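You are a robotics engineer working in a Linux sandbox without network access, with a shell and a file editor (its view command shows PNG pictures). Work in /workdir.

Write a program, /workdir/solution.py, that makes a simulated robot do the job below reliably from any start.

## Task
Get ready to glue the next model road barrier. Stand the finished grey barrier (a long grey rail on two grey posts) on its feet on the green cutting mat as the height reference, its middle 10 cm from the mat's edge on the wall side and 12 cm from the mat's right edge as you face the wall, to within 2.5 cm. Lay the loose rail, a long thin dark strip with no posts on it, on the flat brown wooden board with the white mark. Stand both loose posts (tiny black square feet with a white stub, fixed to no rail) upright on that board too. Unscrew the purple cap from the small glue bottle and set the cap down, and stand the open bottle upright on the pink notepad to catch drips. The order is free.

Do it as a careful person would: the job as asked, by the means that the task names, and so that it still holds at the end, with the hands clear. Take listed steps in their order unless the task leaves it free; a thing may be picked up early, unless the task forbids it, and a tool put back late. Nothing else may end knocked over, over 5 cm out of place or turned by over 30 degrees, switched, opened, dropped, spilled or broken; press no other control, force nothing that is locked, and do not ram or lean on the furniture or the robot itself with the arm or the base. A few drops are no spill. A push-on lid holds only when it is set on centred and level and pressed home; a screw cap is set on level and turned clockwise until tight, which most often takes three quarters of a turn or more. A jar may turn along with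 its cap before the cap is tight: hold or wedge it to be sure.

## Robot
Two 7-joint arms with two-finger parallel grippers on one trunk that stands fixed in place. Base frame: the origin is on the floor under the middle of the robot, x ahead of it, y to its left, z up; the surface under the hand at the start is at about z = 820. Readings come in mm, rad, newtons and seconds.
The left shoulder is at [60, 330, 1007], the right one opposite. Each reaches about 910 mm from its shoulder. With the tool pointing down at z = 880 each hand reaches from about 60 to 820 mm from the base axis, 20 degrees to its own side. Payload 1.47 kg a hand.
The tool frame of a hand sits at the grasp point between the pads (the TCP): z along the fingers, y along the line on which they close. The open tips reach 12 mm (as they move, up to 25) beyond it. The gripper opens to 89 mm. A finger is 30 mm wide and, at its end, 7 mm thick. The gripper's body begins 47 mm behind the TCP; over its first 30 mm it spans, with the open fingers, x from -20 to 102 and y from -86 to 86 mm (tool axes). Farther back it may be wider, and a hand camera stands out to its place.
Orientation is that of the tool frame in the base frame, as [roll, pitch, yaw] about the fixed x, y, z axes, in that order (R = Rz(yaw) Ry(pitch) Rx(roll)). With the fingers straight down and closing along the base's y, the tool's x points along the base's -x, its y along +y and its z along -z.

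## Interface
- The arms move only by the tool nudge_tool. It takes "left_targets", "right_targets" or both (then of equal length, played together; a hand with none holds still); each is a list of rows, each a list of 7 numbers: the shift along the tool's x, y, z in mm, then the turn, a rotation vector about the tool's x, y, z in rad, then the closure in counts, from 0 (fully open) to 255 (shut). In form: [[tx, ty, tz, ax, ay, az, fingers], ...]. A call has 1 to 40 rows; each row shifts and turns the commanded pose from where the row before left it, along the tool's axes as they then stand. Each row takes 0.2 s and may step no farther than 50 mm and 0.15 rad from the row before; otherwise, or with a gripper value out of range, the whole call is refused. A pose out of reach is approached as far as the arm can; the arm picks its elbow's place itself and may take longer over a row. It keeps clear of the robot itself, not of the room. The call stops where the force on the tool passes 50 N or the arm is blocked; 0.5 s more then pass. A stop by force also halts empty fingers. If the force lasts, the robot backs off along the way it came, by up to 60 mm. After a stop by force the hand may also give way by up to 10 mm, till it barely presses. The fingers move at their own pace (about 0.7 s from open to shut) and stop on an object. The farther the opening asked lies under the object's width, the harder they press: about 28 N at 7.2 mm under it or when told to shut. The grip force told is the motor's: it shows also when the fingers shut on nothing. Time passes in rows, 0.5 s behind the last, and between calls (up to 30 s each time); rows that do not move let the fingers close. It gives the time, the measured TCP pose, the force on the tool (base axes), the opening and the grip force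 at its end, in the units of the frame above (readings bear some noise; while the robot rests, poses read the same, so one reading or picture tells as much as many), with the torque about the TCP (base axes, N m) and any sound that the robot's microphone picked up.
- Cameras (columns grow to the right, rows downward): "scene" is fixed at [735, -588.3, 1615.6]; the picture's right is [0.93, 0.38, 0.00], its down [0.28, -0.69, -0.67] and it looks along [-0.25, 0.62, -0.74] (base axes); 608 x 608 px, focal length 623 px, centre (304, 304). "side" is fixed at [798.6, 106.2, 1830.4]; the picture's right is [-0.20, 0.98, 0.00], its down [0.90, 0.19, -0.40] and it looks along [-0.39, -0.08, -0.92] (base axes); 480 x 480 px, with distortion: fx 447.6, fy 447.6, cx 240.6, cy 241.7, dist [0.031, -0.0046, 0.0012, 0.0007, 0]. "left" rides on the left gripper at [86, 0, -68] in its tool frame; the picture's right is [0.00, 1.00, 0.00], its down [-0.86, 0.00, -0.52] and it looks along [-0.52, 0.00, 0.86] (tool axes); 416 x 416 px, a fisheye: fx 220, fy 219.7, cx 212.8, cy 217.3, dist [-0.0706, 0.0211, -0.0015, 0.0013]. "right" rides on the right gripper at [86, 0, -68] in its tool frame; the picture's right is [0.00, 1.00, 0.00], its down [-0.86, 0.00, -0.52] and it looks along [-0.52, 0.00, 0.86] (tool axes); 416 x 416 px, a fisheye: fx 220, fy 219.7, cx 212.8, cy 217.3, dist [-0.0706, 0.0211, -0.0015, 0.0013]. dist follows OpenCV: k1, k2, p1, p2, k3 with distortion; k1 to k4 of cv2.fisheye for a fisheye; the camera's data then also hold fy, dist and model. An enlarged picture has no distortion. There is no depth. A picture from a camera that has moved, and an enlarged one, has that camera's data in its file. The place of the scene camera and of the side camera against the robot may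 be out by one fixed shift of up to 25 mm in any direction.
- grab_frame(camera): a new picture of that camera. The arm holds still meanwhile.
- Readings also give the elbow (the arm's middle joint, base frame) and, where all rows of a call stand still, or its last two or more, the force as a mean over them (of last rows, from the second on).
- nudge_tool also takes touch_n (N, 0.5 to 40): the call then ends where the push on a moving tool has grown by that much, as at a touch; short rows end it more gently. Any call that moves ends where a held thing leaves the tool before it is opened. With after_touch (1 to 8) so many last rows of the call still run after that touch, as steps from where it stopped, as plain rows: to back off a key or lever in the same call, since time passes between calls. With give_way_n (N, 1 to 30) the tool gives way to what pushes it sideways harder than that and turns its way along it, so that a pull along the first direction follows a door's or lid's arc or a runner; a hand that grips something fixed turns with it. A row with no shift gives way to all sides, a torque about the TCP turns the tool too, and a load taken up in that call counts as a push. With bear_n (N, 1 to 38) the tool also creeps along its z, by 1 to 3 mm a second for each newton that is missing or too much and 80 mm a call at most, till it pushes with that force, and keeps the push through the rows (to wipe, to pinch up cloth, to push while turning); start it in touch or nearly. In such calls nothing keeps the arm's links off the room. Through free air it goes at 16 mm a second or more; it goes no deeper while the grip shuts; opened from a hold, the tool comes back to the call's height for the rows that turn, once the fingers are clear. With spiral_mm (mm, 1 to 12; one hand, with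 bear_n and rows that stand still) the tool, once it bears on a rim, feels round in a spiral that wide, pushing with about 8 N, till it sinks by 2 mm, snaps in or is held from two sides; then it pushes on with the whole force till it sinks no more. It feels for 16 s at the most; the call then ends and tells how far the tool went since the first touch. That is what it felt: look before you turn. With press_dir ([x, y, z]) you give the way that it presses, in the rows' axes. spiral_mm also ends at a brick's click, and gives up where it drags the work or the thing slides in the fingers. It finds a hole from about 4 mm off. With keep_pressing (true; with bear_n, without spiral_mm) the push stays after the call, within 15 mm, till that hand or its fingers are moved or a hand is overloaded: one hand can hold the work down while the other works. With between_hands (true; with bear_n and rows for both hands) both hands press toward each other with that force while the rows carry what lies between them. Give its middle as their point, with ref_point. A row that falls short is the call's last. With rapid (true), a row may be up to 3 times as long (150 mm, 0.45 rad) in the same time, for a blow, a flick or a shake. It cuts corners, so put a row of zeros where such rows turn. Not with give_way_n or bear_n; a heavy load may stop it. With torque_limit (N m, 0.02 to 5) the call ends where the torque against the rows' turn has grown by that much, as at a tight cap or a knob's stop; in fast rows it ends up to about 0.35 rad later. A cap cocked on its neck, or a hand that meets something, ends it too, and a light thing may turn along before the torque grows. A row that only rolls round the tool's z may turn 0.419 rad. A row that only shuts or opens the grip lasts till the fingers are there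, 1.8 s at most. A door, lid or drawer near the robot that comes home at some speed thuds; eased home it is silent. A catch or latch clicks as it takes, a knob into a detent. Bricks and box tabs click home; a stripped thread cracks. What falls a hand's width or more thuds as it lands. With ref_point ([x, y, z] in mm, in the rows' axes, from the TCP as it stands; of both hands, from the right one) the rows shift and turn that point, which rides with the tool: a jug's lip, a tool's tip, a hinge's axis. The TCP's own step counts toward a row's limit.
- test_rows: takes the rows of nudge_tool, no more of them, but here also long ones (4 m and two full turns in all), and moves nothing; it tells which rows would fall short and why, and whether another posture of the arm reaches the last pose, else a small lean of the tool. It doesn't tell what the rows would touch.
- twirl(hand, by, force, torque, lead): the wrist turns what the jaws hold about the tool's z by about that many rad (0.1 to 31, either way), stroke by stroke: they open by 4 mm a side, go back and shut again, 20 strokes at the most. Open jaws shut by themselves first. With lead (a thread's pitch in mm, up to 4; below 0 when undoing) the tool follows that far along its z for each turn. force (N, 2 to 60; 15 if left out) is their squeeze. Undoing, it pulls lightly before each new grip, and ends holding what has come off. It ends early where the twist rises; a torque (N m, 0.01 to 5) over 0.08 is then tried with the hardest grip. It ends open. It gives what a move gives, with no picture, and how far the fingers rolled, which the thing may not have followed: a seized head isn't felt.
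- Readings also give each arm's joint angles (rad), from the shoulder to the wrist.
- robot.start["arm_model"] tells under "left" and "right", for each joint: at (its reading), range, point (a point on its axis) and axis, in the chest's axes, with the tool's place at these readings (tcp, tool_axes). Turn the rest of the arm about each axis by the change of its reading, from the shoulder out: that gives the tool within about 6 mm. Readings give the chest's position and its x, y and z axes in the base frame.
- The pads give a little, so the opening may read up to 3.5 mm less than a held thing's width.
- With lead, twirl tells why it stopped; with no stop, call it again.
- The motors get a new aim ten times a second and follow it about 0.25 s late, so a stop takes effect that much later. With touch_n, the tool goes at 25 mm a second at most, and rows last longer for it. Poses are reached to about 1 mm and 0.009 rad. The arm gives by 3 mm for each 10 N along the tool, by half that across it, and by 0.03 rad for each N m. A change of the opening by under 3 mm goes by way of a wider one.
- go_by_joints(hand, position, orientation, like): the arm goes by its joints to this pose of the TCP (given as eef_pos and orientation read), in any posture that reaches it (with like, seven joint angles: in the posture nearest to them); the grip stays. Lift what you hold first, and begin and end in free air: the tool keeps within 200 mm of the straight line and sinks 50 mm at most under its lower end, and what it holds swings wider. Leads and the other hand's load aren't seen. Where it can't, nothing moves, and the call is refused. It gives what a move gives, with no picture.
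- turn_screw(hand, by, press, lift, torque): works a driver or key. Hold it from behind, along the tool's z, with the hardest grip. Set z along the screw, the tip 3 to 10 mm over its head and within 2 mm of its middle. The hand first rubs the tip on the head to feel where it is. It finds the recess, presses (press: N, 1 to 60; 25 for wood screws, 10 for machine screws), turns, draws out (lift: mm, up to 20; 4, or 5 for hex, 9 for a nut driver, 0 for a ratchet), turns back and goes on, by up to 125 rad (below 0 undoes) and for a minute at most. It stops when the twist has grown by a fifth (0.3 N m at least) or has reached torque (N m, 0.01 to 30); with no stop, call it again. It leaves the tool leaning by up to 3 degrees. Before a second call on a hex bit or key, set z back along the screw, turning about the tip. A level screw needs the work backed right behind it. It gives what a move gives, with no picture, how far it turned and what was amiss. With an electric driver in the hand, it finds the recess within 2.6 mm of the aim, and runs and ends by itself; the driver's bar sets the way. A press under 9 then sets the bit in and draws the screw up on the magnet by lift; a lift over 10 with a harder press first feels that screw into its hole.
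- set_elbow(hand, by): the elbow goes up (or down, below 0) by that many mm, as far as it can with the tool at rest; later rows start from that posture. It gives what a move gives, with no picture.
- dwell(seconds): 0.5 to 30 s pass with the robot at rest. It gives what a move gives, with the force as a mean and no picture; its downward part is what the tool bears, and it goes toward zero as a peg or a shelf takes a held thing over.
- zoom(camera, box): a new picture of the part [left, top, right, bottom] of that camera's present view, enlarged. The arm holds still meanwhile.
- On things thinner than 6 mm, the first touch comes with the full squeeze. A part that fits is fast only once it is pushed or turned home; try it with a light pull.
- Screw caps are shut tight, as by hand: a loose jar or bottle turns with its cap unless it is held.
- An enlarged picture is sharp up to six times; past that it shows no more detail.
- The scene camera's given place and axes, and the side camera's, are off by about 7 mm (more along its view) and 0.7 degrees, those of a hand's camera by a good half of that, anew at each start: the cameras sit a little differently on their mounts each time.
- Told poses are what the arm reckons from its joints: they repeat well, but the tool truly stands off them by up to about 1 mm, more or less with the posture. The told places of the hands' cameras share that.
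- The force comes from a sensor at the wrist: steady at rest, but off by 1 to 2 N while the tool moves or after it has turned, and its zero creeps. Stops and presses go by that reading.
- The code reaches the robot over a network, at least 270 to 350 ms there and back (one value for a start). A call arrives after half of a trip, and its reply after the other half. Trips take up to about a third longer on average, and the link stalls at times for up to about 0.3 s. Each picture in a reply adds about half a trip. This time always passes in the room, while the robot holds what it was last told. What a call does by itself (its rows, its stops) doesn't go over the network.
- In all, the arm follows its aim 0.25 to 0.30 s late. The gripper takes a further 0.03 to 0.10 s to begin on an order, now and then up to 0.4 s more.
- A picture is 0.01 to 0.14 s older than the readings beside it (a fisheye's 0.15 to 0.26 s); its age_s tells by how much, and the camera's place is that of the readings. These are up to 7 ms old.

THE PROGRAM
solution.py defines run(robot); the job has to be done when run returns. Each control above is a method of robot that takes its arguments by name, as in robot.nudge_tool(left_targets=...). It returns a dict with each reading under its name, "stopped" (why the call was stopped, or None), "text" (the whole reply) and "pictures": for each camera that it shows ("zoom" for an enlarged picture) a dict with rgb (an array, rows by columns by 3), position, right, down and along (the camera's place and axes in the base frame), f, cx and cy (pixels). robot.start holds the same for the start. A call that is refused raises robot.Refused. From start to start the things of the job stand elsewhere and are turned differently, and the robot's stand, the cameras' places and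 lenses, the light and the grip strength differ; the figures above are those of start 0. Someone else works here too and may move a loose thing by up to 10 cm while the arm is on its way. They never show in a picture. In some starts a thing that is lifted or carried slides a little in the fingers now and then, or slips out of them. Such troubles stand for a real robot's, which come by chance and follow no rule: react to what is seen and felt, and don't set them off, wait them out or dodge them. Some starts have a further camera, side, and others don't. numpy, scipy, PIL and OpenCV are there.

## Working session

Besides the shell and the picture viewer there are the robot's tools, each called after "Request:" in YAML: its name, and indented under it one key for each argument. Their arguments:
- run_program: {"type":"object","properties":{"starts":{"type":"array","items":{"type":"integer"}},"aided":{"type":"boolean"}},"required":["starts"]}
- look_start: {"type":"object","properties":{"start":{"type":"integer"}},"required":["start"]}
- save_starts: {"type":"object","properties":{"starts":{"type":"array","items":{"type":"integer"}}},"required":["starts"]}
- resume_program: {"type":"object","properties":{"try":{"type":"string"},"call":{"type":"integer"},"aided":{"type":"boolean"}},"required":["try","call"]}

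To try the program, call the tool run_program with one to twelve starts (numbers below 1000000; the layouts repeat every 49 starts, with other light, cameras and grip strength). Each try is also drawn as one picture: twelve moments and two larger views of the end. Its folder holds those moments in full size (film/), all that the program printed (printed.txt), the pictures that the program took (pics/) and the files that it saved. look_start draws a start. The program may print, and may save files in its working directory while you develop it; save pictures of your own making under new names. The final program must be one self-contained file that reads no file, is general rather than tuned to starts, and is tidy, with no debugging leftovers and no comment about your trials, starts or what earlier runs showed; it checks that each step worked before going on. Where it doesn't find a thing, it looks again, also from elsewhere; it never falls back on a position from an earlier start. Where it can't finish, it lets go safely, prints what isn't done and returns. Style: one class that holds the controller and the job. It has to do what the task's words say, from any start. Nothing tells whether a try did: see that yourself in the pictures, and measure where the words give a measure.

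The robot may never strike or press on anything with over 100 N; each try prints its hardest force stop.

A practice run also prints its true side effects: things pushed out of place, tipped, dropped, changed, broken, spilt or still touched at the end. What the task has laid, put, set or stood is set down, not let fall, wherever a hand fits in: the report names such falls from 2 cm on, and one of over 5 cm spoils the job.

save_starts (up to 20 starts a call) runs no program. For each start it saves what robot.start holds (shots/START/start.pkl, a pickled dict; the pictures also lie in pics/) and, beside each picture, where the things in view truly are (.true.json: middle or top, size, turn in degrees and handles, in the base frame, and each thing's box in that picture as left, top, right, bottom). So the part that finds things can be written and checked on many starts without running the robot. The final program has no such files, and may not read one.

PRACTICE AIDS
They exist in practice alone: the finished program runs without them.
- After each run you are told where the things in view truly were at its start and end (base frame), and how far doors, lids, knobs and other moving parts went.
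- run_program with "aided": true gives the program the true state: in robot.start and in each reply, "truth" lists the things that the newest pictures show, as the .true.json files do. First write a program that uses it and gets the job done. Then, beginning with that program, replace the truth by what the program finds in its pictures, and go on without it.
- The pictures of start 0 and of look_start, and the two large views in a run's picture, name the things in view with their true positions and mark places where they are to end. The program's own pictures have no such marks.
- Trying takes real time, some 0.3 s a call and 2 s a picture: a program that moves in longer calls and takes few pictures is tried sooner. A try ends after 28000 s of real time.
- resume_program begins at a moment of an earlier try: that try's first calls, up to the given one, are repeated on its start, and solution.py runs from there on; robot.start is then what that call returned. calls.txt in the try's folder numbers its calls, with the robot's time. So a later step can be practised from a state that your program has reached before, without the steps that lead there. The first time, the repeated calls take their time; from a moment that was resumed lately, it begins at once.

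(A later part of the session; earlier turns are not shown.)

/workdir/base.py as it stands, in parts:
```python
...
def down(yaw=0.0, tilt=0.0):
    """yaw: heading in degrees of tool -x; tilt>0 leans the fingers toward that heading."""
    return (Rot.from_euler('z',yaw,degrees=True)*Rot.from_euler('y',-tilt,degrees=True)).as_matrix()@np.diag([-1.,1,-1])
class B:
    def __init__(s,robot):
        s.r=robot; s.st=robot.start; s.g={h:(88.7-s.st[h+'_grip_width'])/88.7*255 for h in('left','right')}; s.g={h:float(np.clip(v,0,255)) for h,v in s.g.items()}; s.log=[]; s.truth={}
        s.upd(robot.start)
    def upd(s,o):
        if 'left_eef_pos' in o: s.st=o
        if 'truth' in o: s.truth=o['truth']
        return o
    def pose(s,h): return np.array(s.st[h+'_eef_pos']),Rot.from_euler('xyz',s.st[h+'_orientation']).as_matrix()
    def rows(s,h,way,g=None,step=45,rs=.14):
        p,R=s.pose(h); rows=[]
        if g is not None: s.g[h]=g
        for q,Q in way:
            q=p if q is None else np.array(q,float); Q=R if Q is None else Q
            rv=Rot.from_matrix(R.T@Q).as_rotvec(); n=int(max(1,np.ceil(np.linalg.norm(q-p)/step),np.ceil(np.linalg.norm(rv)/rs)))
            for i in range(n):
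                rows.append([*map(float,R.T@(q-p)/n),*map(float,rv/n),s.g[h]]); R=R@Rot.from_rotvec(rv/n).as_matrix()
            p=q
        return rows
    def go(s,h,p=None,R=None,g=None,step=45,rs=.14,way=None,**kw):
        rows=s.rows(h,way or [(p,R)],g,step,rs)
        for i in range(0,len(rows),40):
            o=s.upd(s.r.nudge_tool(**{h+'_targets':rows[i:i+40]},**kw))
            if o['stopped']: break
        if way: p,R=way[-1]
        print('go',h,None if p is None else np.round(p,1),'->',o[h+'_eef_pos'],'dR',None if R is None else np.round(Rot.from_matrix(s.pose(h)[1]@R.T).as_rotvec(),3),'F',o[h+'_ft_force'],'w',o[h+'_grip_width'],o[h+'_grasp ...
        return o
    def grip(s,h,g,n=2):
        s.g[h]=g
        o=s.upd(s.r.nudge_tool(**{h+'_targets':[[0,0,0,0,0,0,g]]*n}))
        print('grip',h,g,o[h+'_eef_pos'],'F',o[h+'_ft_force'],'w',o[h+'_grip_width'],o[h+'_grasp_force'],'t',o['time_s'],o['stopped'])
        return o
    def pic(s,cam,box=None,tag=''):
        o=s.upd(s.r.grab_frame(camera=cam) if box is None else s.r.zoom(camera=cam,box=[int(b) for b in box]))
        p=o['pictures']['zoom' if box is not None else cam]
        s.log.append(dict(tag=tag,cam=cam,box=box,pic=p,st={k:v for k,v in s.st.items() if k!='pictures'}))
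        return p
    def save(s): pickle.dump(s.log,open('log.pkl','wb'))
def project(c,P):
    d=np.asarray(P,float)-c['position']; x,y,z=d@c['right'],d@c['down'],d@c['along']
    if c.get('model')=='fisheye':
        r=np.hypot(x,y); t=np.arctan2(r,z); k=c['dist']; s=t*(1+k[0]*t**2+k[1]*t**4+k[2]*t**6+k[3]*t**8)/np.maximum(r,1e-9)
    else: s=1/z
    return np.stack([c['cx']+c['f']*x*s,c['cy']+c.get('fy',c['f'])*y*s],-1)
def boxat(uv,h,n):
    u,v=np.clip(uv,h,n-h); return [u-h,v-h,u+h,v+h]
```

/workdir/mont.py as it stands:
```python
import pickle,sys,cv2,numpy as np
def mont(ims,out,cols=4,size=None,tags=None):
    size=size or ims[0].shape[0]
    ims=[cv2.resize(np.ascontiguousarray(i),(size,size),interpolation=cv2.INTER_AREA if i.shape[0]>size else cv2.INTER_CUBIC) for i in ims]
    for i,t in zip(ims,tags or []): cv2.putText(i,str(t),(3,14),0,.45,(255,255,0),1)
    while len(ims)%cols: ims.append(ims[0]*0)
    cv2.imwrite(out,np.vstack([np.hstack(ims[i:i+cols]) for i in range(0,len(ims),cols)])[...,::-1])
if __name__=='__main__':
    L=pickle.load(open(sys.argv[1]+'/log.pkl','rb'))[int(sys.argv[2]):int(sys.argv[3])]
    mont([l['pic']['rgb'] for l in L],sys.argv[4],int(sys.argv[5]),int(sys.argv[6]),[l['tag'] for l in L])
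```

View /workdir/my/a.png

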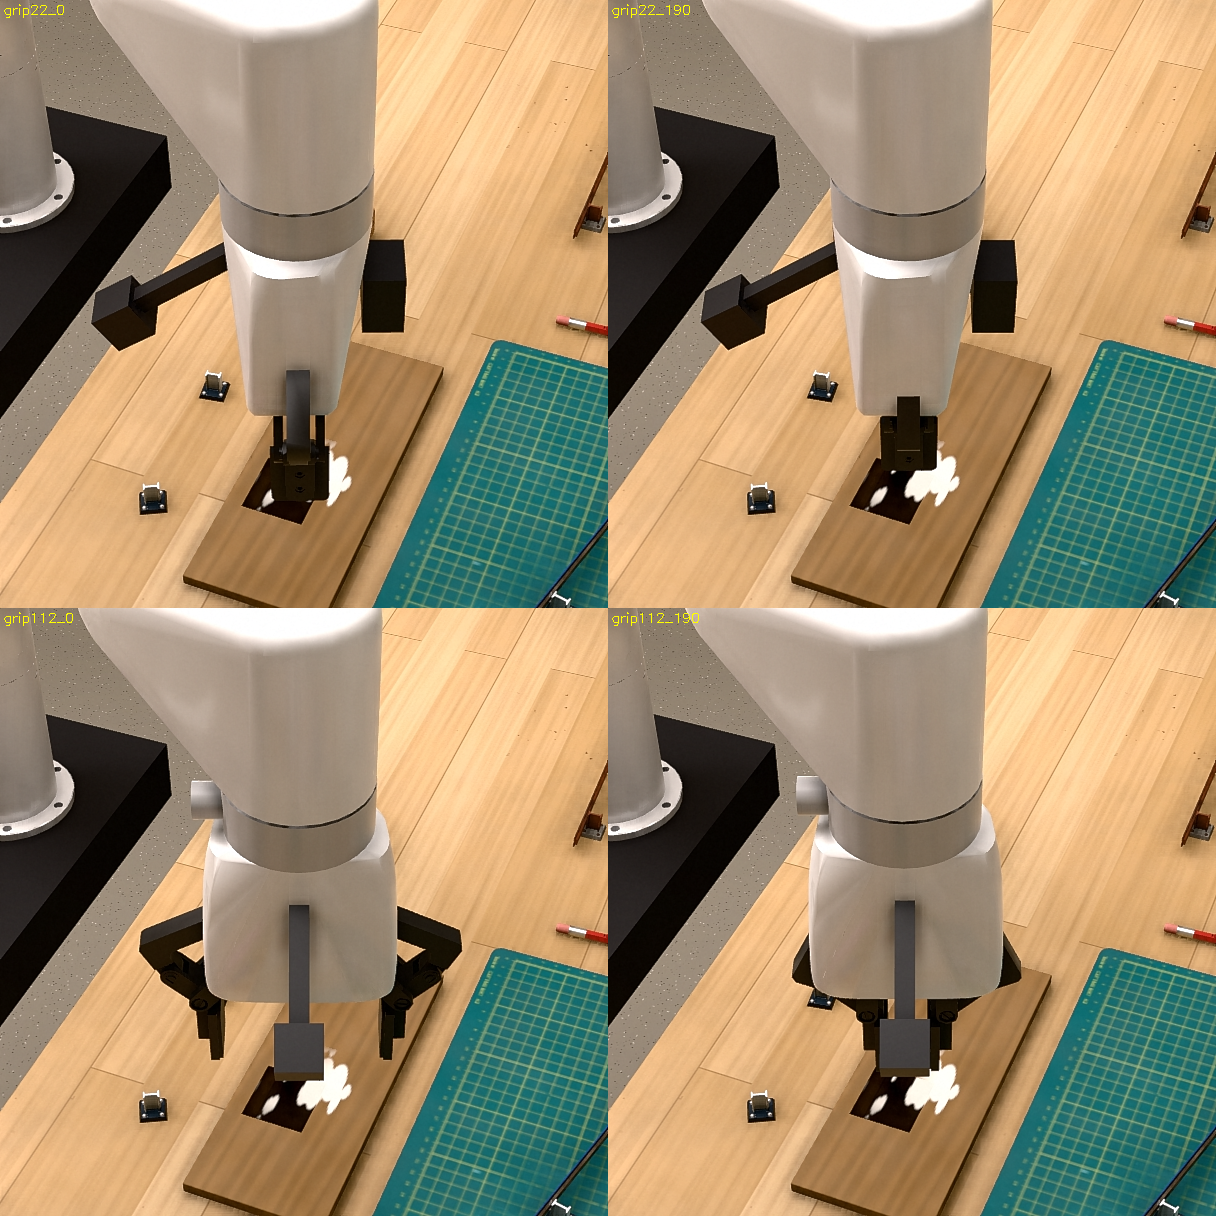

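View /workdir/my/b.png

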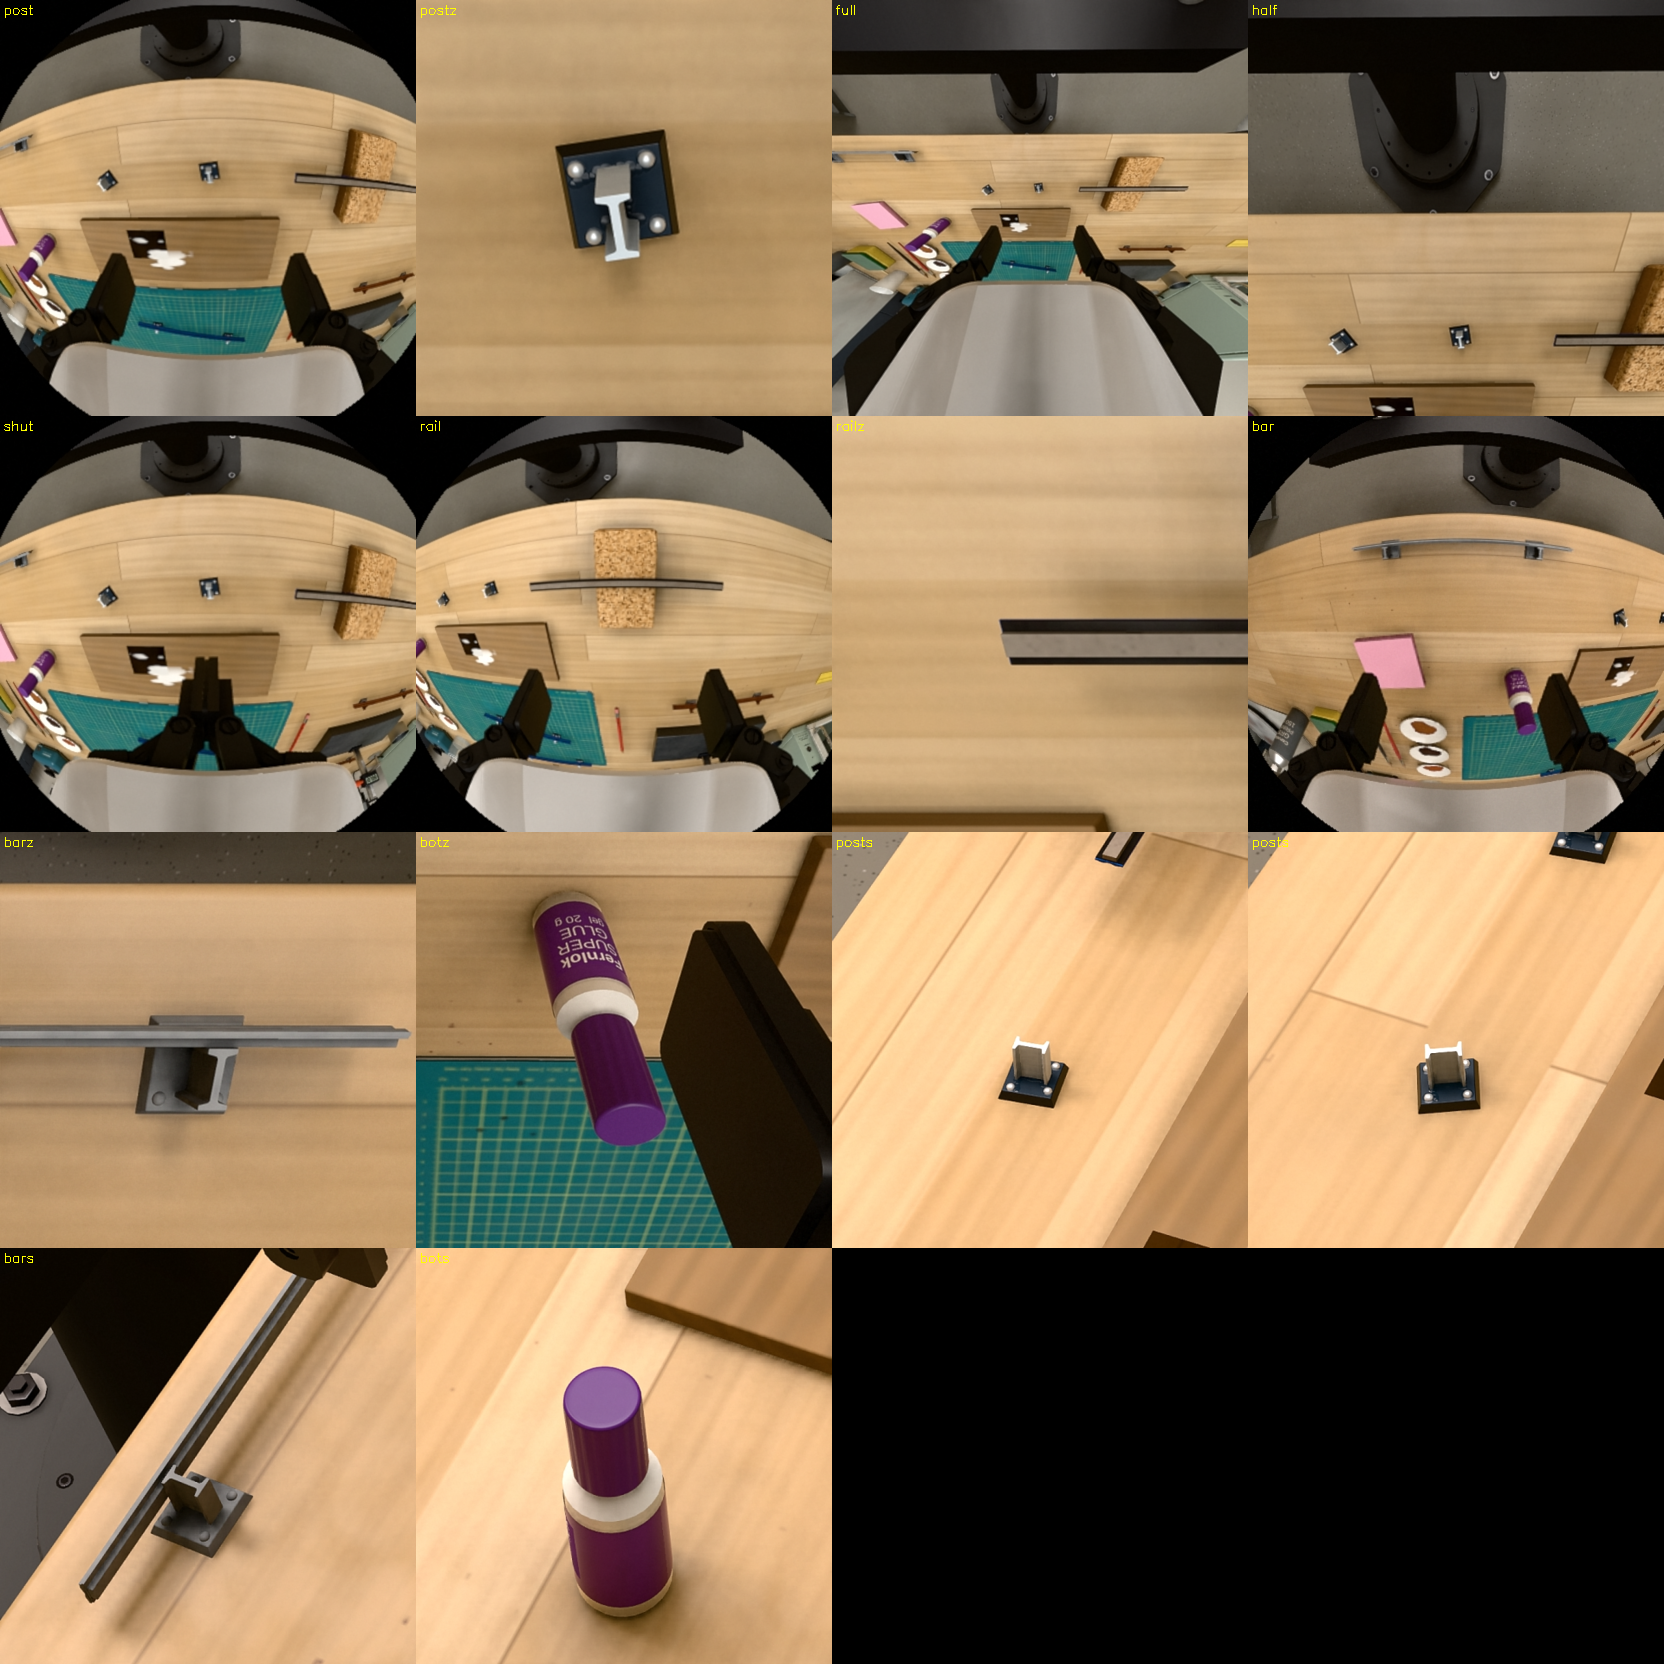

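```bash
cd /workdir; cat > kin.py <<'E'
import numpy as np,pickle
from scipy.spatial.transform import Rotation as Rot
from scipy.optimize import least_squares
from scipy.spatial import cKDTree
from base import down,project
M=pickle.load(open('shots/0/start.pkl','rb'))['arm_model']
def fk(h,q):
    m=M[h];R=np.eye(3);t=np.zeros(3);pts=[]
    for a,p,d in zip(m['axis'],m['point'],np.array(q)-m['at']):
        a=np.array(a);p=np.array(p);pts.append(R@p+t)
        Q=Rot.from_rotvec(a/np.linalg.norm(a)*d).as_matrix()
        t=t+R@(p-Q@p);R=R@Q
    o=np.array([0,0,1007.])
    return R@m['tcp']+t+o,R@np.array(m['tool_axes']).T,np.array(pts)+o
def ik(h,p,R,q0,w=1.0):
    rg=np.array(M[h]['range'])
    def f(q):
        P,Q,_=fk(h,q);return np.r_[P-p,200*Rot.from_matrix(Q@R.T).as_rotvec(),w*q[2],0.1*(q-q0)]
    r=least_squares(f,np.clip(q0,rg[:,0]+.06,rg[:,1]-.06),bounds=(rg[:,0]+.05,rg[:,1]-.05))
    return r.x,np.linalg.norm(r.fun[:6])
def box(lo,hi,s=4):
    g=np.stack(np.meshgrid(*[np.linspace(a,b,max(2,int((b-a)/s)+1)) for a,b in zip(lo,hi)],indexing='ij'),-1).reshape(-1,3)
    return g[(np.isclose(g,lo)|np.isclose(g,hi)).any(1)]
def hand(w):
    tip=12+np.sqrt(55**2-(35.465-(88.7-w)/2)**2)-42.04
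    f=np.vstack([box([-15,w/2,tip-38],[15,w/2+7,tip]),box([-16,w/2,tip-68],[16,w/2+22,tip-38]),box([-7,w/2+10,tip-100],[7,w/2+46,tip-70])])
    b=box([-1,-50,-140],[1,50,-47],4);b=np.vstack([b*[k,1,1] for k in np.linspace(0,1,7)]);b[:,0]*=20+(-47-b[:,2])*.16
    c=box([-12]*3,[12]*3)@Rot.from_euler('y',-31,degrees=True).as_matrix().T+[86,0,-68]
    st=np.vstack([np.linspace([86,y,-72+z],[32,y,-125+z],20) for y in(-5,5) for z in(-5,5)])
    a=np.linspace(0,6.28,50);cy=np.vstack([np.c_[40*np.cos(a),40*np.sin(a),a*0+z] for z in range(-280,-139,5)])
    return np.vstack([f,f*[1,-1,1],b,c,st,cy,box([-55,-21,-125],[-33,21,-83])])
if __name__=='__main__':
    import cv2
    from mont import mont
    L=pickle.load(open('runs/002_start0/log.pkl','rb'));ims=[]
    for l in (L[1],L[3]):
        s=l['st'];P=hand(s['left_grip_width'])@Rot.from_euler('xyz',s['left_orientation']).as_matrix().T+s['left_eef_pos']
        im=l['pic']['rgb'].copy()
        off=np.array([153,500])-project(l['pic'],[391,-20,823]);print(off)
        for u,v in project(l['pic'],P[::3])+off: cv2.circle(im,(int(u),int(v)),0,(255,0,0),-1)
        ims.append(im)
    mont(ims,'my/a.png',2)
E
python kin.py; python -c "import torch" ; python -c "import sklearn"; python -c "import matplotlib"; python --version
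```

```text
[-4.33499061 11.81068071]
[-4.33499061 11.81068071]
Python 3.13.15Traceback (most recent call last):
  File "<string>", line 1, in <module>
    import torch
ModuleNotFoundError: No module named 'torch'
Traceback (most recent call last):
  File "<string>", line 1, in <module>
    import sklearn
ModuleNotFoundError: No module named 'sklearn'
Traceback (most recent call last):
  File "<string>", line 1, in <module>
    import matplotlib
ModuleNotFoundError: No module named 'matplotlib'
```

View /workdir/my/a.png

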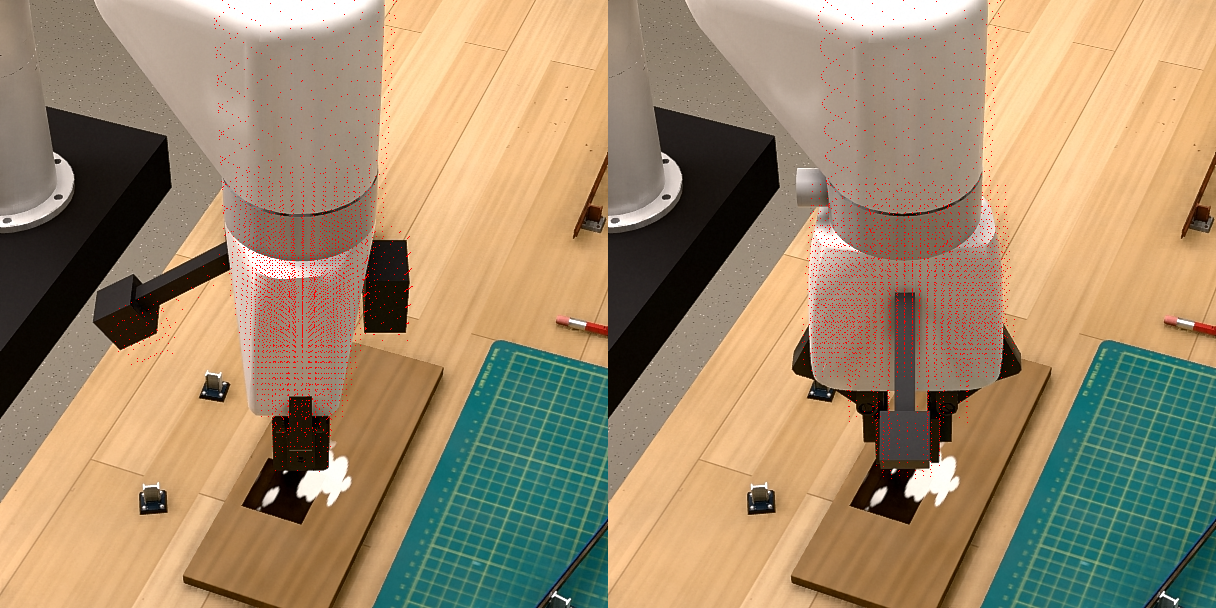

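```bash
cd /workdir; sed -i 's/+\[86,0,-68\]/+[92.7,0,-79]/; s/np.linspace(\[86,y,-72+z\]/np.linspace([90,y,-82+z]/' kin.py; cat > st1.py <<'E'
from kin import *
def grasp(c,z,head,tilt,up,beyond):
    """tilt from vertical; head: where fingers point; up: camera on top"""
    R=down(head,tilt)
    if up: R=R@np.diag([-1,-1,1])
    a=np.radians(head);return np.array([c[0]-beyond*np.cos(a),c[1]-beyond*np.sin(a),z]),R
HB=hand(27);HA=hand(34)
for upB,tB,zB in((0,50,862),(0,45,860),(0,40,862),(1,70,853),(1,60,856),(1,45,860)):
    p,R=grasp([0,0],zB,0,tB,upB,11);PB=HB@R.T+p;T=cKDTree(PB)
    cap=PB[(PB[:,2]>876)&(PB[:,2]<945)]
    print('B up',upB,'tilt',tB,'low',PB[:,2].min().round(),'cap clearance',(np.hypot(cap[:,0],cap[:,1]).min()-10).round(1))
    for upA,tA,zA,by in((0,0,911,0),(0,20,912,4),(0,35,912,7),(0,50,909,9),(1,20,912,4),(1,35,912,7),(1,50,909,9)):
        o=[]
        for hd in (180,150,120,105,90,75,60):
            p,R=grasp([0,0],zA,hd,tA,upA,by);o.append(T.query((HA@R.T+p)[HA[:,2]<-30])[0].min().round())
        p,R=grasp([0,0],zA,120,tA,upA,by)
        print('    A up',upA,'tilt',tA,np.array(o),'fingers',T.query((HA@R.T+p)[HA[:,2]>-30])[0].min().round())
E
python st1.py
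```

```text
B up 0 tilt 50 low 828.0 cap clearance 4.4
    A up 0 tilt 0 [18.  4.  1.  0.  1.  0.  1.] fingers 1.0
    A up 0 tilt 20 [40. 25.  5.  2.  1.  1.  0.] fingers 1.0
    A up 0 tilt 35 [52. 37. 18.  8.  1.  1.  0.] fingers 1.0
    A up 0 tilt 50 [61. 47. 24. 12.  1.  1.  0.] fingers 1.0
    A up 1 tilt 20 [20. 21.  5.  2.  1.  1.  0.] fingers 1.0
    A up 1 tilt 35 [49. 37. 18.  8.  1.  1.  0.] fingers 1.0
    A up 1 tilt 50 [61. 47. 24. 12.  1.  1.  0.] fingers 1.0
B up 0 tilt 45 low 832.0 cap clearance 5.1
    A up 0 tilt 0 [9. 1. 1. 0. 0. 0. 1.] fingers 1.0
    A up 0 tilt 20 [32. 18.  1.  1.  1.  0.  0.] fingers 1.0
    A up 0 tilt 35 [44. 30. 13.  4.  1.  0.  0.] fingers 0.0
    A up 0 tilt 50 [56. 42. 21.  6.  1.  0.  0.] fingers 1.0
    A up 1 tilt 20 [17. 17.  1.  1.  1.  0.  0.] fingers 1.0
    A up 1 tilt 35 [40. 30. 13.  4.  1.  0.  0.] fingers 0.0
    A up 1 tilt 50 [56. 42. 21.  6.  1.  0.  0.] fingers 1.0
B up 0 tilt 40 low 833.0 cap clearance 4.5
    A up 0 tilt 0 [2. 1. 0. 0. 0. 0. 0.] fingers 1.0
    A up 0 tilt 20 [24. 10.  1.  0.  0.  0.  0.] fingers 1.0
    A up 0 tilt 35 [37. 25. 10.  1.  0.  0.  0.] fingers 1.0
    A up 0 tilt 50 [49. 37. 16.  3.  0.  0.  0.] fingers 1.0
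    A up 1 tilt 20 [10. 10.  1.  0.  0.  0.  0.] fingers 1.0
    A up 1 tilt 35 [29. 25. 10.  1.  0.  0.  0.] fingers 1.0
    A up 1 tilt 50 [49. 37. 16.  3.  0.  0.  0.] fingers 1.0
B up 1 tilt 70 low 830.0 cap clearance 22.9
    A up 0 tilt 0 [10.  5.  1.  1.  0.  1.  1.] fingers 12.0
    A up 0 tilt 20 [38. 27. 10.  1.  1.  0.  0.] fingers 12.0
    A up 0 tilt 35 [52. 42. 26. 16.  6.  0.  1.] fingers 10.0
    A up 0 tilt 50 [63. 54. 39. 29. 20.  6.  1.] fingers 8.0
    A up 1 tilt 20 [22. 23. 10.  1.  1.  0.  0.] fingers 12.0
    A up 1 tilt 35 [38. 38. 26. 16.  6.  0.  1.] fingers 10.0
    A up 1 tilt 50 [61. 54. 39. 29. 20.  6.  1.] fingers 8.0
B up 1 tilt 60 low 831.0 cap clearance 9.8
    A up 0 tilt 0 [2. 0. 0. 0. 0. 0. 0.] fingers 6.0
    A up 0 tilt 20 [19. 11.  2.  1.  1.  1.  0.] fingers 6.0
    A up 0 tilt 35 [36. 28. 18. 13.  6.  1.  1.] fingers 5.0
    A up 0 tilt 50 [50. 43. 34. 25. 15.  8.  2.] fingers 2.0
    A up 1 tilt 20 [19. 11.  2.  1.  1.  1.  0.] fingers 6.0
    A up 1 tilt 35 [26. 26. 18. 13.  6.  1.  1.] fingers 5.0
    A up 1 tilt 50 [39. 36. 34. 25. 15.  8.  2.] fingers 2.0
B up 1 tilt 45 low 832.0 cap clearance 5.1
    A up 0 tilt 0 [1. 0. 0. 0. 0. 0. 0.] fingers 1.0
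    A up 0 tilt 20 [2. 0. 0. 0. 1. 1. 0.] fingers 1.0
    A up 0 tilt 35 [9. 5. 5. 6. 1. 1. 0.] fingers 0.0
    A up 0 tilt 50 [26. 23. 21.  6.  1.  0.  0.] fingers 1.0
    A up 1 tilt 20 [2. 0. 0. 0. 1. 1. 0.] fingers 1.0
    A up 1 tilt 35 [9. 5. 5. 6. 1. 1. 0.] fingers 0.0
    A up 1 tilt 50 [22. 20. 20.  6.  1.  0.  0.] fingers 1.0
```

```bash
cd /workdir; python - <<'E'
s=open('base.py').read()
s=s.replace("s.upd(robot.start)\n","s.upd(robot.start); s.cmd={h:s.pose(h) for h in s.g}\n")
s=s.replace("p,R=s.pose(h); rows=[]","p,R=s.cmd[h]; rows=[]")
s=s.replace("            p=q\n        return rows","            p=q\n        s.end=(p,R)\n        return rows")
s=s.replace("        if way: p,R=way[-1]\n","        if way: p,R=way[-1]\n        s.cmd[h]=s.pose(h) if o['stopped'] else s.end\n")
s=s.replace("'F',o[h+'_ft_force'],'w'","'F',o[h+'_ft_force'],'T',o[h+'_torque'],'q',o[h+'_joint angles'] if V else '','w'")
s+='''
V=True
def cnt(w): return float(np.clip((89.6-w)/89.6*253,0,255))
def grasp(c,z,head,tilt,beyond):
    R=down(head,tilt)@np.diag([-1.,-1,1]); a=np.radians(head)
    return np.array([c[0]-beyond*np.cos(a),c[1]-beyond*np.sin(a),z]),R
'''
open('base.py','w').write(s)
E
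cat > e2.py <<'E'
def run(robot):
    global V
    b=B(robot); sc=robot.start['pictures']['scene']
    c=[t for t in b.truth if t['name']=='super glue bottle'][0]['centre']
    def shot(tag):
        b.pic('scene',boxat(project(sc,[c[0],c[1],900]),70,608),tag)
        print([ (t['name'],t['centre'],t.get('yaw'),t.get('tilt')) for t in b.truth if 'glue ' in t['name']])
    b.go('left',[400,150,1050],down(90),g=cnt(36))
    b.go('right',[c[0],c[1]-120,1020],down(-80),g=cnt(50))
    p,R=grasp(c,855,100,68,12)
    o=robot.test_rows(right_targets=b.rows('right',[(p-60*R[:,2]+[0,0,30],R),(p,R)],step=1000,rs=3)); print(o)
    o=robot.test_rows(right_targets=b.rows('right',[([900,-50,850],down(-170))],step=1000,rs=3)); print(o)
    b.go('right',p-60*R[:,2]+[0,0,30],R)
    b.pic('right',None,'pre')
    b.go('right',way=[(p-40*R[:,2],R),(p,R)],step=10)
    b.grip('right',cnt(32)); b.grip('right',255); b.pic('right',None,'held')
    h0,h1=-125,-30
    b.go('left',*grasp(c,925,-80,35,60)); b.pic('left',None,'A')
    b.go('left',*grasp(c,909,-80,35,9),step=10)
    arc=lambda a,e,z:[grasp(c,z,h,35,9) for h in np.linspace(a,e,int(abs(e-a)/7)+2)[1:]]
    b.go('left',way=arc(-80,h0,909)); shot('h0')
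    for k in range(9):
        b.grip('left',255)
        for a,e in ((h0,h0+10),(h0+10,h0+30),(h0+30,h1)) if k==0 else ((h0,h1),):
            b.go('left',way=arc(a,e,909))
        V=False
        shot(f'h1_{k}')
        o=b.go('left',b.cmd['left'][0]+[0,0,6],step=1,touch_n=4)
        if not o['stopped']: break
        b.go('left',*grasp(c,909,h1,35,9))
        b.grip('left',cnt(32)); b.go('left',way=arc(h1,h0,909))
    b.go('left',b.cmd['left'][0]+[0,0,32],step=5,touch_n=5); shot('off'); b.pic('right',None,'off'); b.pic('left',None,'off')
    b.save()
E
cat base.py e2.py > solution.py
```

```text
(no output)
```

Request:
run_program:
  starts: [0]
  aided: true

```text
start 0: the program ran to its end; ended at 66 s after 39 calls; force stops 0; side effects: super glue is still touched; super glue/cap is still touched; picture: runs/003_start0/film.png
truly, at the start (base frame, mm): grey model barrier middle [323.0, -227.0, 829.0], turned -90.0 degrees; cutting mat middle [715.0, 0.0, 821.0], turned -90.0 degrees; barrier rail middle [380.0, 280.0, 852.0], turned -90.0 degrees; diorama base board middle [490.0, 50.0, 824.0], turned -90.0 degrees; super glue bottle middle [480.0, -160.0, 862.0], turned -90.0 degrees; sticky notes middle [460.0, -316.0, 825.0], turned -84.0 degrees; barrier post middle [386.0, 95.0, 829.0], turned 98.0 degrees; barrier post middle [391.0, -20.0, 829.0], turned 118.0 degrees; super glue cap middle [480.0, -160.0, 892.0], turned -90.0 degrees; pigment dish middle [600.0, -290.0, 826.0], turned -90.0 degrees; sanding block middle [380.0, 280.0, 835.0], turned 0.0 degrees; primer spray button middle [630.0, -585.0, 972.0], slid to -0.0 (shut 0.0, open 3.0); scouring sponge middle [630.0, -480.0, 836.0]; brown paint dish middle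 [690.0, -290.0, 826.0], turned -90.0 degrees; red paint brush middle [680.0, -360.0, 825.0], turned 0.0 degrees; black pigment brush middle [680.0, -395.0, 825.0], turned 0.0 degrees
truly, at the end (base frame, mm): grey model barrier middle [323.0, -227.0, 829.0], turned -90.0 degrees; cutting mat middle [715.0, 0.0, 821.0], turned -90.0 degrees; barrier rail middle [380.0, 280.0, 852.0], turned -90.0 degrees; diorama base board middle [490.0, 50.0, 824.0], turned -90.0 degrees; super glue bottle middle [481.0, -160.0, 865.0], turned -90.0 degrees; sticky notes middle [460.0, -316.0, 825.0], turned -84.0 degrees; barrier post middle [386.0, 95.0, 829.0], turned 98.0 degrees; barrier post middle [391.0, -20.0, 829.0], turned 118.0 degrees; super glue cap middle [480.0, -160.0, 935.0], turned -164.0 degrees; pigment dish middle [600.0, -290.0, 826.0], turned -90.0 degrees; brown paint dish middle [690.0, -290.0, 826.0], turned -90.0 degrees; glued barrier post middle [680.0, -9.0, 832.0], turned -100.0 degrees; red paint brush middle [680.0, -360.0, 825.0], turned 0.0 degrees; black pigment brush middle [680.0, -395.0, 825.0], turned 0.0 degrees; glued barrier rail middle [690.0, 59.0, 836.0], turned -106.0 degrees; rust paint dish middle [780.0, -290.0, 826.0], turned -90.0 degrees
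truly, parts that move: primer spray button slides from 0 (shut) to 3 (open) mm: -0 at the start, -0 to -0 on the way, -0 at the end
[471.2, -153.8, 910.7] dR None F [-1.0, -1.0, -0.7] T [-0.01, 0.01, -0.02] q  w 20.3 27.9 t 33.5 stopped in row 6 (left hand): the force on the tool changed by as much as was asked; the commanded pose now lies on the row's line, as far along as the tool got
go left [ 472.2 -155.5  909. ] -> [472.2, -155.5, 909.6] dR [ 0.002 -0.002  0.004] F [-2.5, 1.0, 2.2] T [-0.02, 0.14, -0.04] q  w 20.3 27.8 t 34.6 None
grip left 162.64285714285714 [473.0, -156.0, 908.8] F [0.1, 0.1, 0.0] T [-0.02, 0.01, -0.01] q  w 32.5 0.1 t 36.1 None
go left [ 485.2 -152.6  909. ] -> [487.0, -153.1, 909.5] dR [ 0.001 -0.001 -0.002] F [-0.6, -0.1, 0.4] T [0.04, -0.16, 0.04] q  w 32.5 0.1 t 39.8 None
grip left 255 [486.3, -152.7, 909.6] F [-2.4, 1.8, 1.0] T [0.05, -0.09, 0.02] q  w 19.9 27.5 t 41.5 None
go left [ 472.2 -155.5  909. ] -> [472.7, -155.4, 910.9] dR [ 0.002 -0.002 -0.003] F [-1.8, 2.2, 0.0] T [0.03, 0.09, -0.01] q  w 19.9 28.2 t 45.2 None
[('super glue bottle', [481.0, -160.0, 864.0], -90.0, 0), ('super glue cap', [481.0, -160.0, 896.0], 100.0, 0)]
go left [ 472.2 -155.5  915. ] -> [472.9, -155.8, 912.5] dR None F [-1.6, 1.7, -0.8] T [0.09, 0.08, 0.03] q  w 19.9 28.0 t 47.8 stopped in row 6 (left hand): the force on the tool changed by as much as was asked; the commanded pose now lies on the row's line, as far along as the tool got
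go left [ 472.2 -155.5  909. ] -> [472.9, -155.9, 911.0] dR [-0.003 -0.002 -0.002] F [-1.9, 2.3, 3.2] T [0.13, 0.14, -0.02] q  w 19.9 28.7 t 48.8 None
grip left 162.64285714285714 [472.8, -156.0, 908.7] F [0.1, -0.3, 0.3] T [0.05, 0.03, 0.02] q  w 32.5 0.1 t 50.3 None
go left [ 485.2 -152.6  909. ] -> [485.9, -153.3, 909.9] dR [-0.003 -0.007  0.004] F [-0.3, 0.0, -0.1] T [0.01, -0.12, 0.02] q  w 32.5 0.0 t 54.0 None
grip left 255 [485.6, -153.1, 909.8] F [-1.4, 0.7, 0.8] T [0.07, -0.05, 0.0] q  w 19.9 28.0 t 55.7 None
go left [ 472.2 -155.5  909. ] -> [473.2, -155.6, 910.5] dR [-0.005 -0.006  0.001] F [0.1, 0.6, 1.3] T [0.05, 0.0, 0.02] q  w 19.9 27.4 t 59.5 None
[('super glue bottle', [481.0, -160.0, 865.0], -90.0, 0), ('super glue cap', [480.0, -160.0, 898.0], -164.0, 0)]
go left [ 472.2 -155.5  915. ] -> [472.9, -156.6, 916.5] dR None F [0.2, 0.0, -0.1] T [-0.01, 0.02, 0.0] q  w 19.9 28.0 t 62.0 None
go left [ 472.2 -155.5  947. ] -> [472.9, -155.9, 947.4] dR None F [0.0, 0.2, -0.1] T [-0.01, 0.0, -0.01] q  w 19.9 28.2 t 64.3 None
[('super glue bottle', [481.0, -160.0, 865.0], -90.0, 0), ('super glue cap', [480.0, -160.0, 935.0], -164.0, 0)]
```

```bash
cd /workdir; head -22 runs/003_start0/printed.txt | cut -c1-700;python mont.py runs/003_start0 0 20 my/b.png 5 380
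```

```text
go left [ 400  150 1050] -> [399.7, 150.0, 1050.6] dR [0.004 0.005 0.004] F [0.3, -0.3, -0.2] T [0.02, 0.14, 0.01] q [0.698, -0.323, -0.18, 2.121, -0.059, 1.344, -1.026] w 35.5 0.0 t 3.2 None
go right [ 480. -280. 1020.] -> [479.9, -279.7, 1019.5] dR [-0.001  0.001 -0.005] F [0.1, 0.6, -0.8] T [-0.08, -0.01, -0.03] q [1.26, -0.37, -0.993, 2.075, -0.323, 1.292, -1.347] w 50.0 0.1 t 6.2 None
{'stopped': None, 'text': 'every row is in reach', 'every row is in reach': '', 'truth': [{'name': 'grey model barrier', 'centre': [323.0, -227.0, 829.0], 'size': [210.0, 20.0, 19.0], 'yaw': -90.0, 'tilt': 0, 'foot_top_z': [820.0, 839.0]}, {'name': 'cutting mat', 'centre': [715.0, 0.0, 821.0], 'size': [450.0, 300.0, 3.0], 'yaw': -90.0, 'tilt': 0, 'foot_top_z': [820.0, 823.0]}, {'name': 'barrier rail', 'centre': [380.0, 280.0, 852.0], 'size': [210.0, 10.0, 3.0], 'yaw': -90.0, 'tilt': 0, 'foot_top_z': [850.0, 853.0]}, {'name': 'diorama base board', 'centre': [490.0, 50.0, 824.0], 'size': [250.0, 100.0, 9.0], 'yaw': -90.0, 'tilt': 0, 'foot_top_z': [820.0, 829.0]}, {'name': 'super glue bottle', 
{'stopped': None, 'text': 'right hand would fall short: row 1 (row 1: the arm is stretched; short by 195.0 mm and 0.611 rad; no clear posture reaches the last pose from here)', 'right hand would fall short': 'row 1 (row 1: the arm is stretched; short by 195.0 mm and 0.611 rad; no clear posture reaches the last pose from here)', 'truth': [{'name': 'grey model barrier', 'centre': [323.0, -227.0, 829.0], 'size': [210.0, 20.0, 19.0], 'yaw': -90.0, 'tilt': 0, 'foot_top_z': [820.0, 839.0]}, {'name': 'cutting mat', 'centre': [715.0, 0.0, 821.0], 'size': [450.0, 300.0, 3.0], 'yaw': -90.0, 'tilt': 0, 'foot_top_z': [820.0, 823.0]}, {'name': 'barrier rail', 'centre': [380.0, 280.0, 852.0], 'size':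 [210
go right [ 491.7 -226.6  907.5] -> [491.8, -225.9, 907.3] dR [0.005 0.003 0.005] F [0.1, 1.1, -0.9] T [0.05, 0.0, 0.01] q [1.747, -1.028, -1.803, 2.142, 0.183, 1.049, -1.899] w 50.0 0.0 t 9.5 None
go right [ 482.1 -171.8  855. ] -> [482.1, -171.4, 855.0] dR [0.003 0.003 0.005] F [0.0, 1.0, -0.9] T [0.05, 0.01, -0.01] q [1.868, -1.103, -1.881, 2.225, 0.154, 0.843, -1.929] w 50.0 0.0 t 12.6 None
grip right 162.64285714285714 [482.2, -171.6, 854.9] F [0.0, 1.1, -0.7] T [0.02, 0.0, -0.01] q [1.868, -1.103, -1.881, 2.225, 0.154, 0.843, -1.929] w 31.9 0.1 t 14.1 None
grip right 255 [482.2, -171.6, 854.9] F [0.1, 0.9, -0.8] T [0.03, 0.0, 0.0] q [1.868, -1.103, -1.881, 2.225, 0.154, 0.843, -1.929] w 26.4 27.9 t 15.6 None
go left [ 469.6 -100.9  925. ] -> [469.4, -99.2, 924.6] dR [-0.     0.001  0.001] F [0.5, -0.2, 0.3] T [0.01, 0.12, -0.02] q [0.796, 0.215, -0.051, 2.072, 0.843, 0.497, -1.328] w 35.5 0.1 t 18.4 None
go left [ 478.4 -151.1  909. ] -> [478.2, -150.7, 909.3] dR [-0.001 -0.001  0.001] F [0.4, -0.7, 0.1] T [0.05, 0.13, 0.0] q [0.885, 0.361, -0.084, 1.92, 0.85, 0.473, -1.276] w 35.5 0.0 t 20.9 None
go left [ 485.2 -152.6  909. ] -> [485.4, -150.7, 908.7] dR [ 0.001 -0.002 -0.002] F [0.2, -0.5, -0.1] T [0.02, 0.06, -0.01] q [0.646, 0.618, 0.016, 1.443, 0.668, 1.145, -1.833] w 35.5 0.0 t 23.4 None
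[('super glue bottle', [480.0, -160.0, 863.0], -90.0, 0), ('super glue cap', [480.0, -160.0, 893.0], -90.0, 0)]
grip left 255 [485.4, -151.0, 908.8] F [2.4, -0.4, 0.1] T [0.04, 0.0, 0.01] q [0.646, 0.618, 0.014, 1.445, 0.668, 1.141, -1.831] w 20.3 27.9 t 25.5 None
go left [ 483.8 -151.8  909. ] -> [483.6, -151.1, 908.6] dR [ 0.    -0.003 -0.009] F [1.3, 0.1, 0.4] T [0.02, 0.06, -0.21] q [0.672, 0.539, 0.005, 1.581, 0.721, 0.997, -1.737] w 20.3 27.9 t 26.8 None
go left [ 480.8 -151.   909. ] -> [480.9, -150.1, 909.0] dR [-0.     0.    -0.002] F [-0.7, -0.1, 0.6] T [0.03, 0.15, -0.05] q [0.754, 0.415, -0.014, 1.806, 0.81, 0.689, -1.499] w 20.3 28.0 t 28.3 None
go left [ 472.2 -155.5  909. ] -> [471.8, -155.0, 909.6] dR [-0.002  0.003 -0.003] F [-2.4, -1.5, 0.9] T [-0.03, 0.21, -0.01] q [1.712, 0.496, -0.841, 2.025, 0.36, 0.23, 0.185] w 20.3 27.9 t 31.1 None
[('super glue bottle', [481.0, -160.0, 862.0], -90.0, 0), ('super glue cap', [481.0, -160.0, 894.0], 5.0, 0)]
go left [ 472.2 -155.5  915. ] -> [471.2, -153.8, 910.7] dR None F [-1.0, -1.0, -0.7] T [-0.01, 0.01, -0.02] q  w 20.3 27.9 t 33.5 stopped in row 6 (left hand): the force on the tool changed by as much as was asked; the commanded pose now lies on the row's line, as far along as the tool got
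go left [ 472.2 -155.5  909. ] -> [472.2, -155.5, 909.6] dR [ 0.002 -0.002  0.004] F [-2.5, 1.0, 2.2] T [-0.02, 0.14, -0.04] q  w 20.3 27.8 t 34.6 None
grip left 162.64285714285714 [473.0, -156.0, 908.8] F [0.1, 0.1, 0.0] T [-0.02, 0.01, -0.01] q  w 32.5 0.1 t 36.1 None
go left [ 485.2 -152.6  909. ] -> [487.0, -153.1, 909.5] dR [ 0.001 -0.001 -0.002] F [-0.6, -0.1, 0.4] T [0.04, -0.16, 0.04] q  w 32.5 0.1 t 39.8 None
grip left 255 [486.3, -152.7, 909.6] F [-2.4, 1.8, 1.0] T [0.05, -0.09, 0.02] q  w 19.9 27.5 t 41.5 None
```

View /workdir/my/b.png

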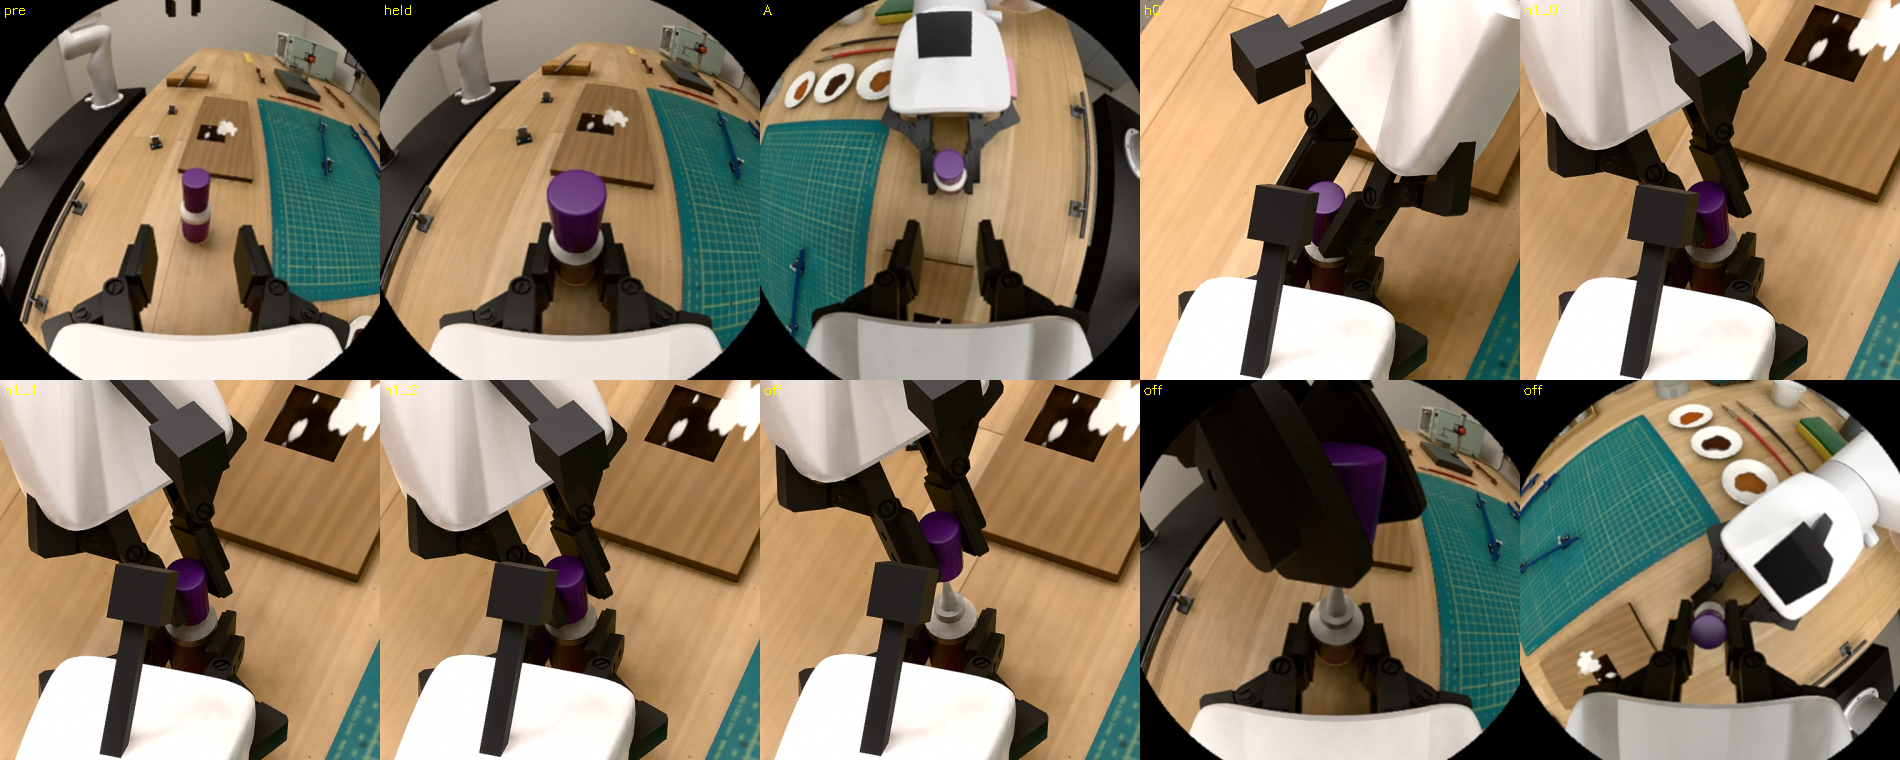

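```bash
cd /workdir; cat > e3.py <<'E'
def face(phi): return down(phi+180)
def run(robot):
    global V; V=False
    b=B(robot)
    T={}
    def note():
        for t in b.truth:
            if t['name']!='barrier post': T[t['name']]=t
    note(); posts=[t for t in b.truth if t['name']=='barrier post']
    phi={'left':-180,'right':180}
    def to(h,p,f):
        p0=b.cmd[h][0]; n=4
        b.go(h,way=[(p0+(np.array(p)-p0)*k/n,face(phi[h]+(f-phi[h])*k/n)) for k in range(1,n+1)]); phi[h]=f
    def look(h,p,f,tag):
        to(h,p,f); b.pic(h,None,tag); note()
    def close(h,t,f,tag):
        a=np.radians(f); c=t['centre']; p=[c[0]-55*np.cos(a),c[1]-55*np.sin(a),max(t['foot_top_z'][1]+65,940 if h=='right' else 0)]
        b.g[h]=cnt(34)
        to(h,[p[0],p[1],980],f); look(h,p,f,tag); to(h,[p[0],p[1],980],f)
    look('right',[480,-360,1030],180,'s')
    look('left',[480,200,1030],-180,'s')
    look('left',[480,130,1030],-90,'s')
    look('left',[400,330,1030],0,'s')
    look('right',[480,-200,1030],90,'s')
    look('right',[640,-130,1030],0,'s')
    look('right',[400,-380,1030],0,'s')
    close('left',T['barrier rail'],-90,'rail')
    t=max(posts,key=lambda t:t['centre'][1]); close('left',t,t['yaw']%90-90,'post')
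    to('left',[400,330,1030],0)
    close('right',T['grey model barrier'],90,'barrier')
    close('right',T['super glue bottle'],90,'bottle')
    b.save()
E
cat base.py e3.py > solution.py; sed -i "s/^        print('go'/        V and print('go'/" solution.py
```

```text
(no output)
```

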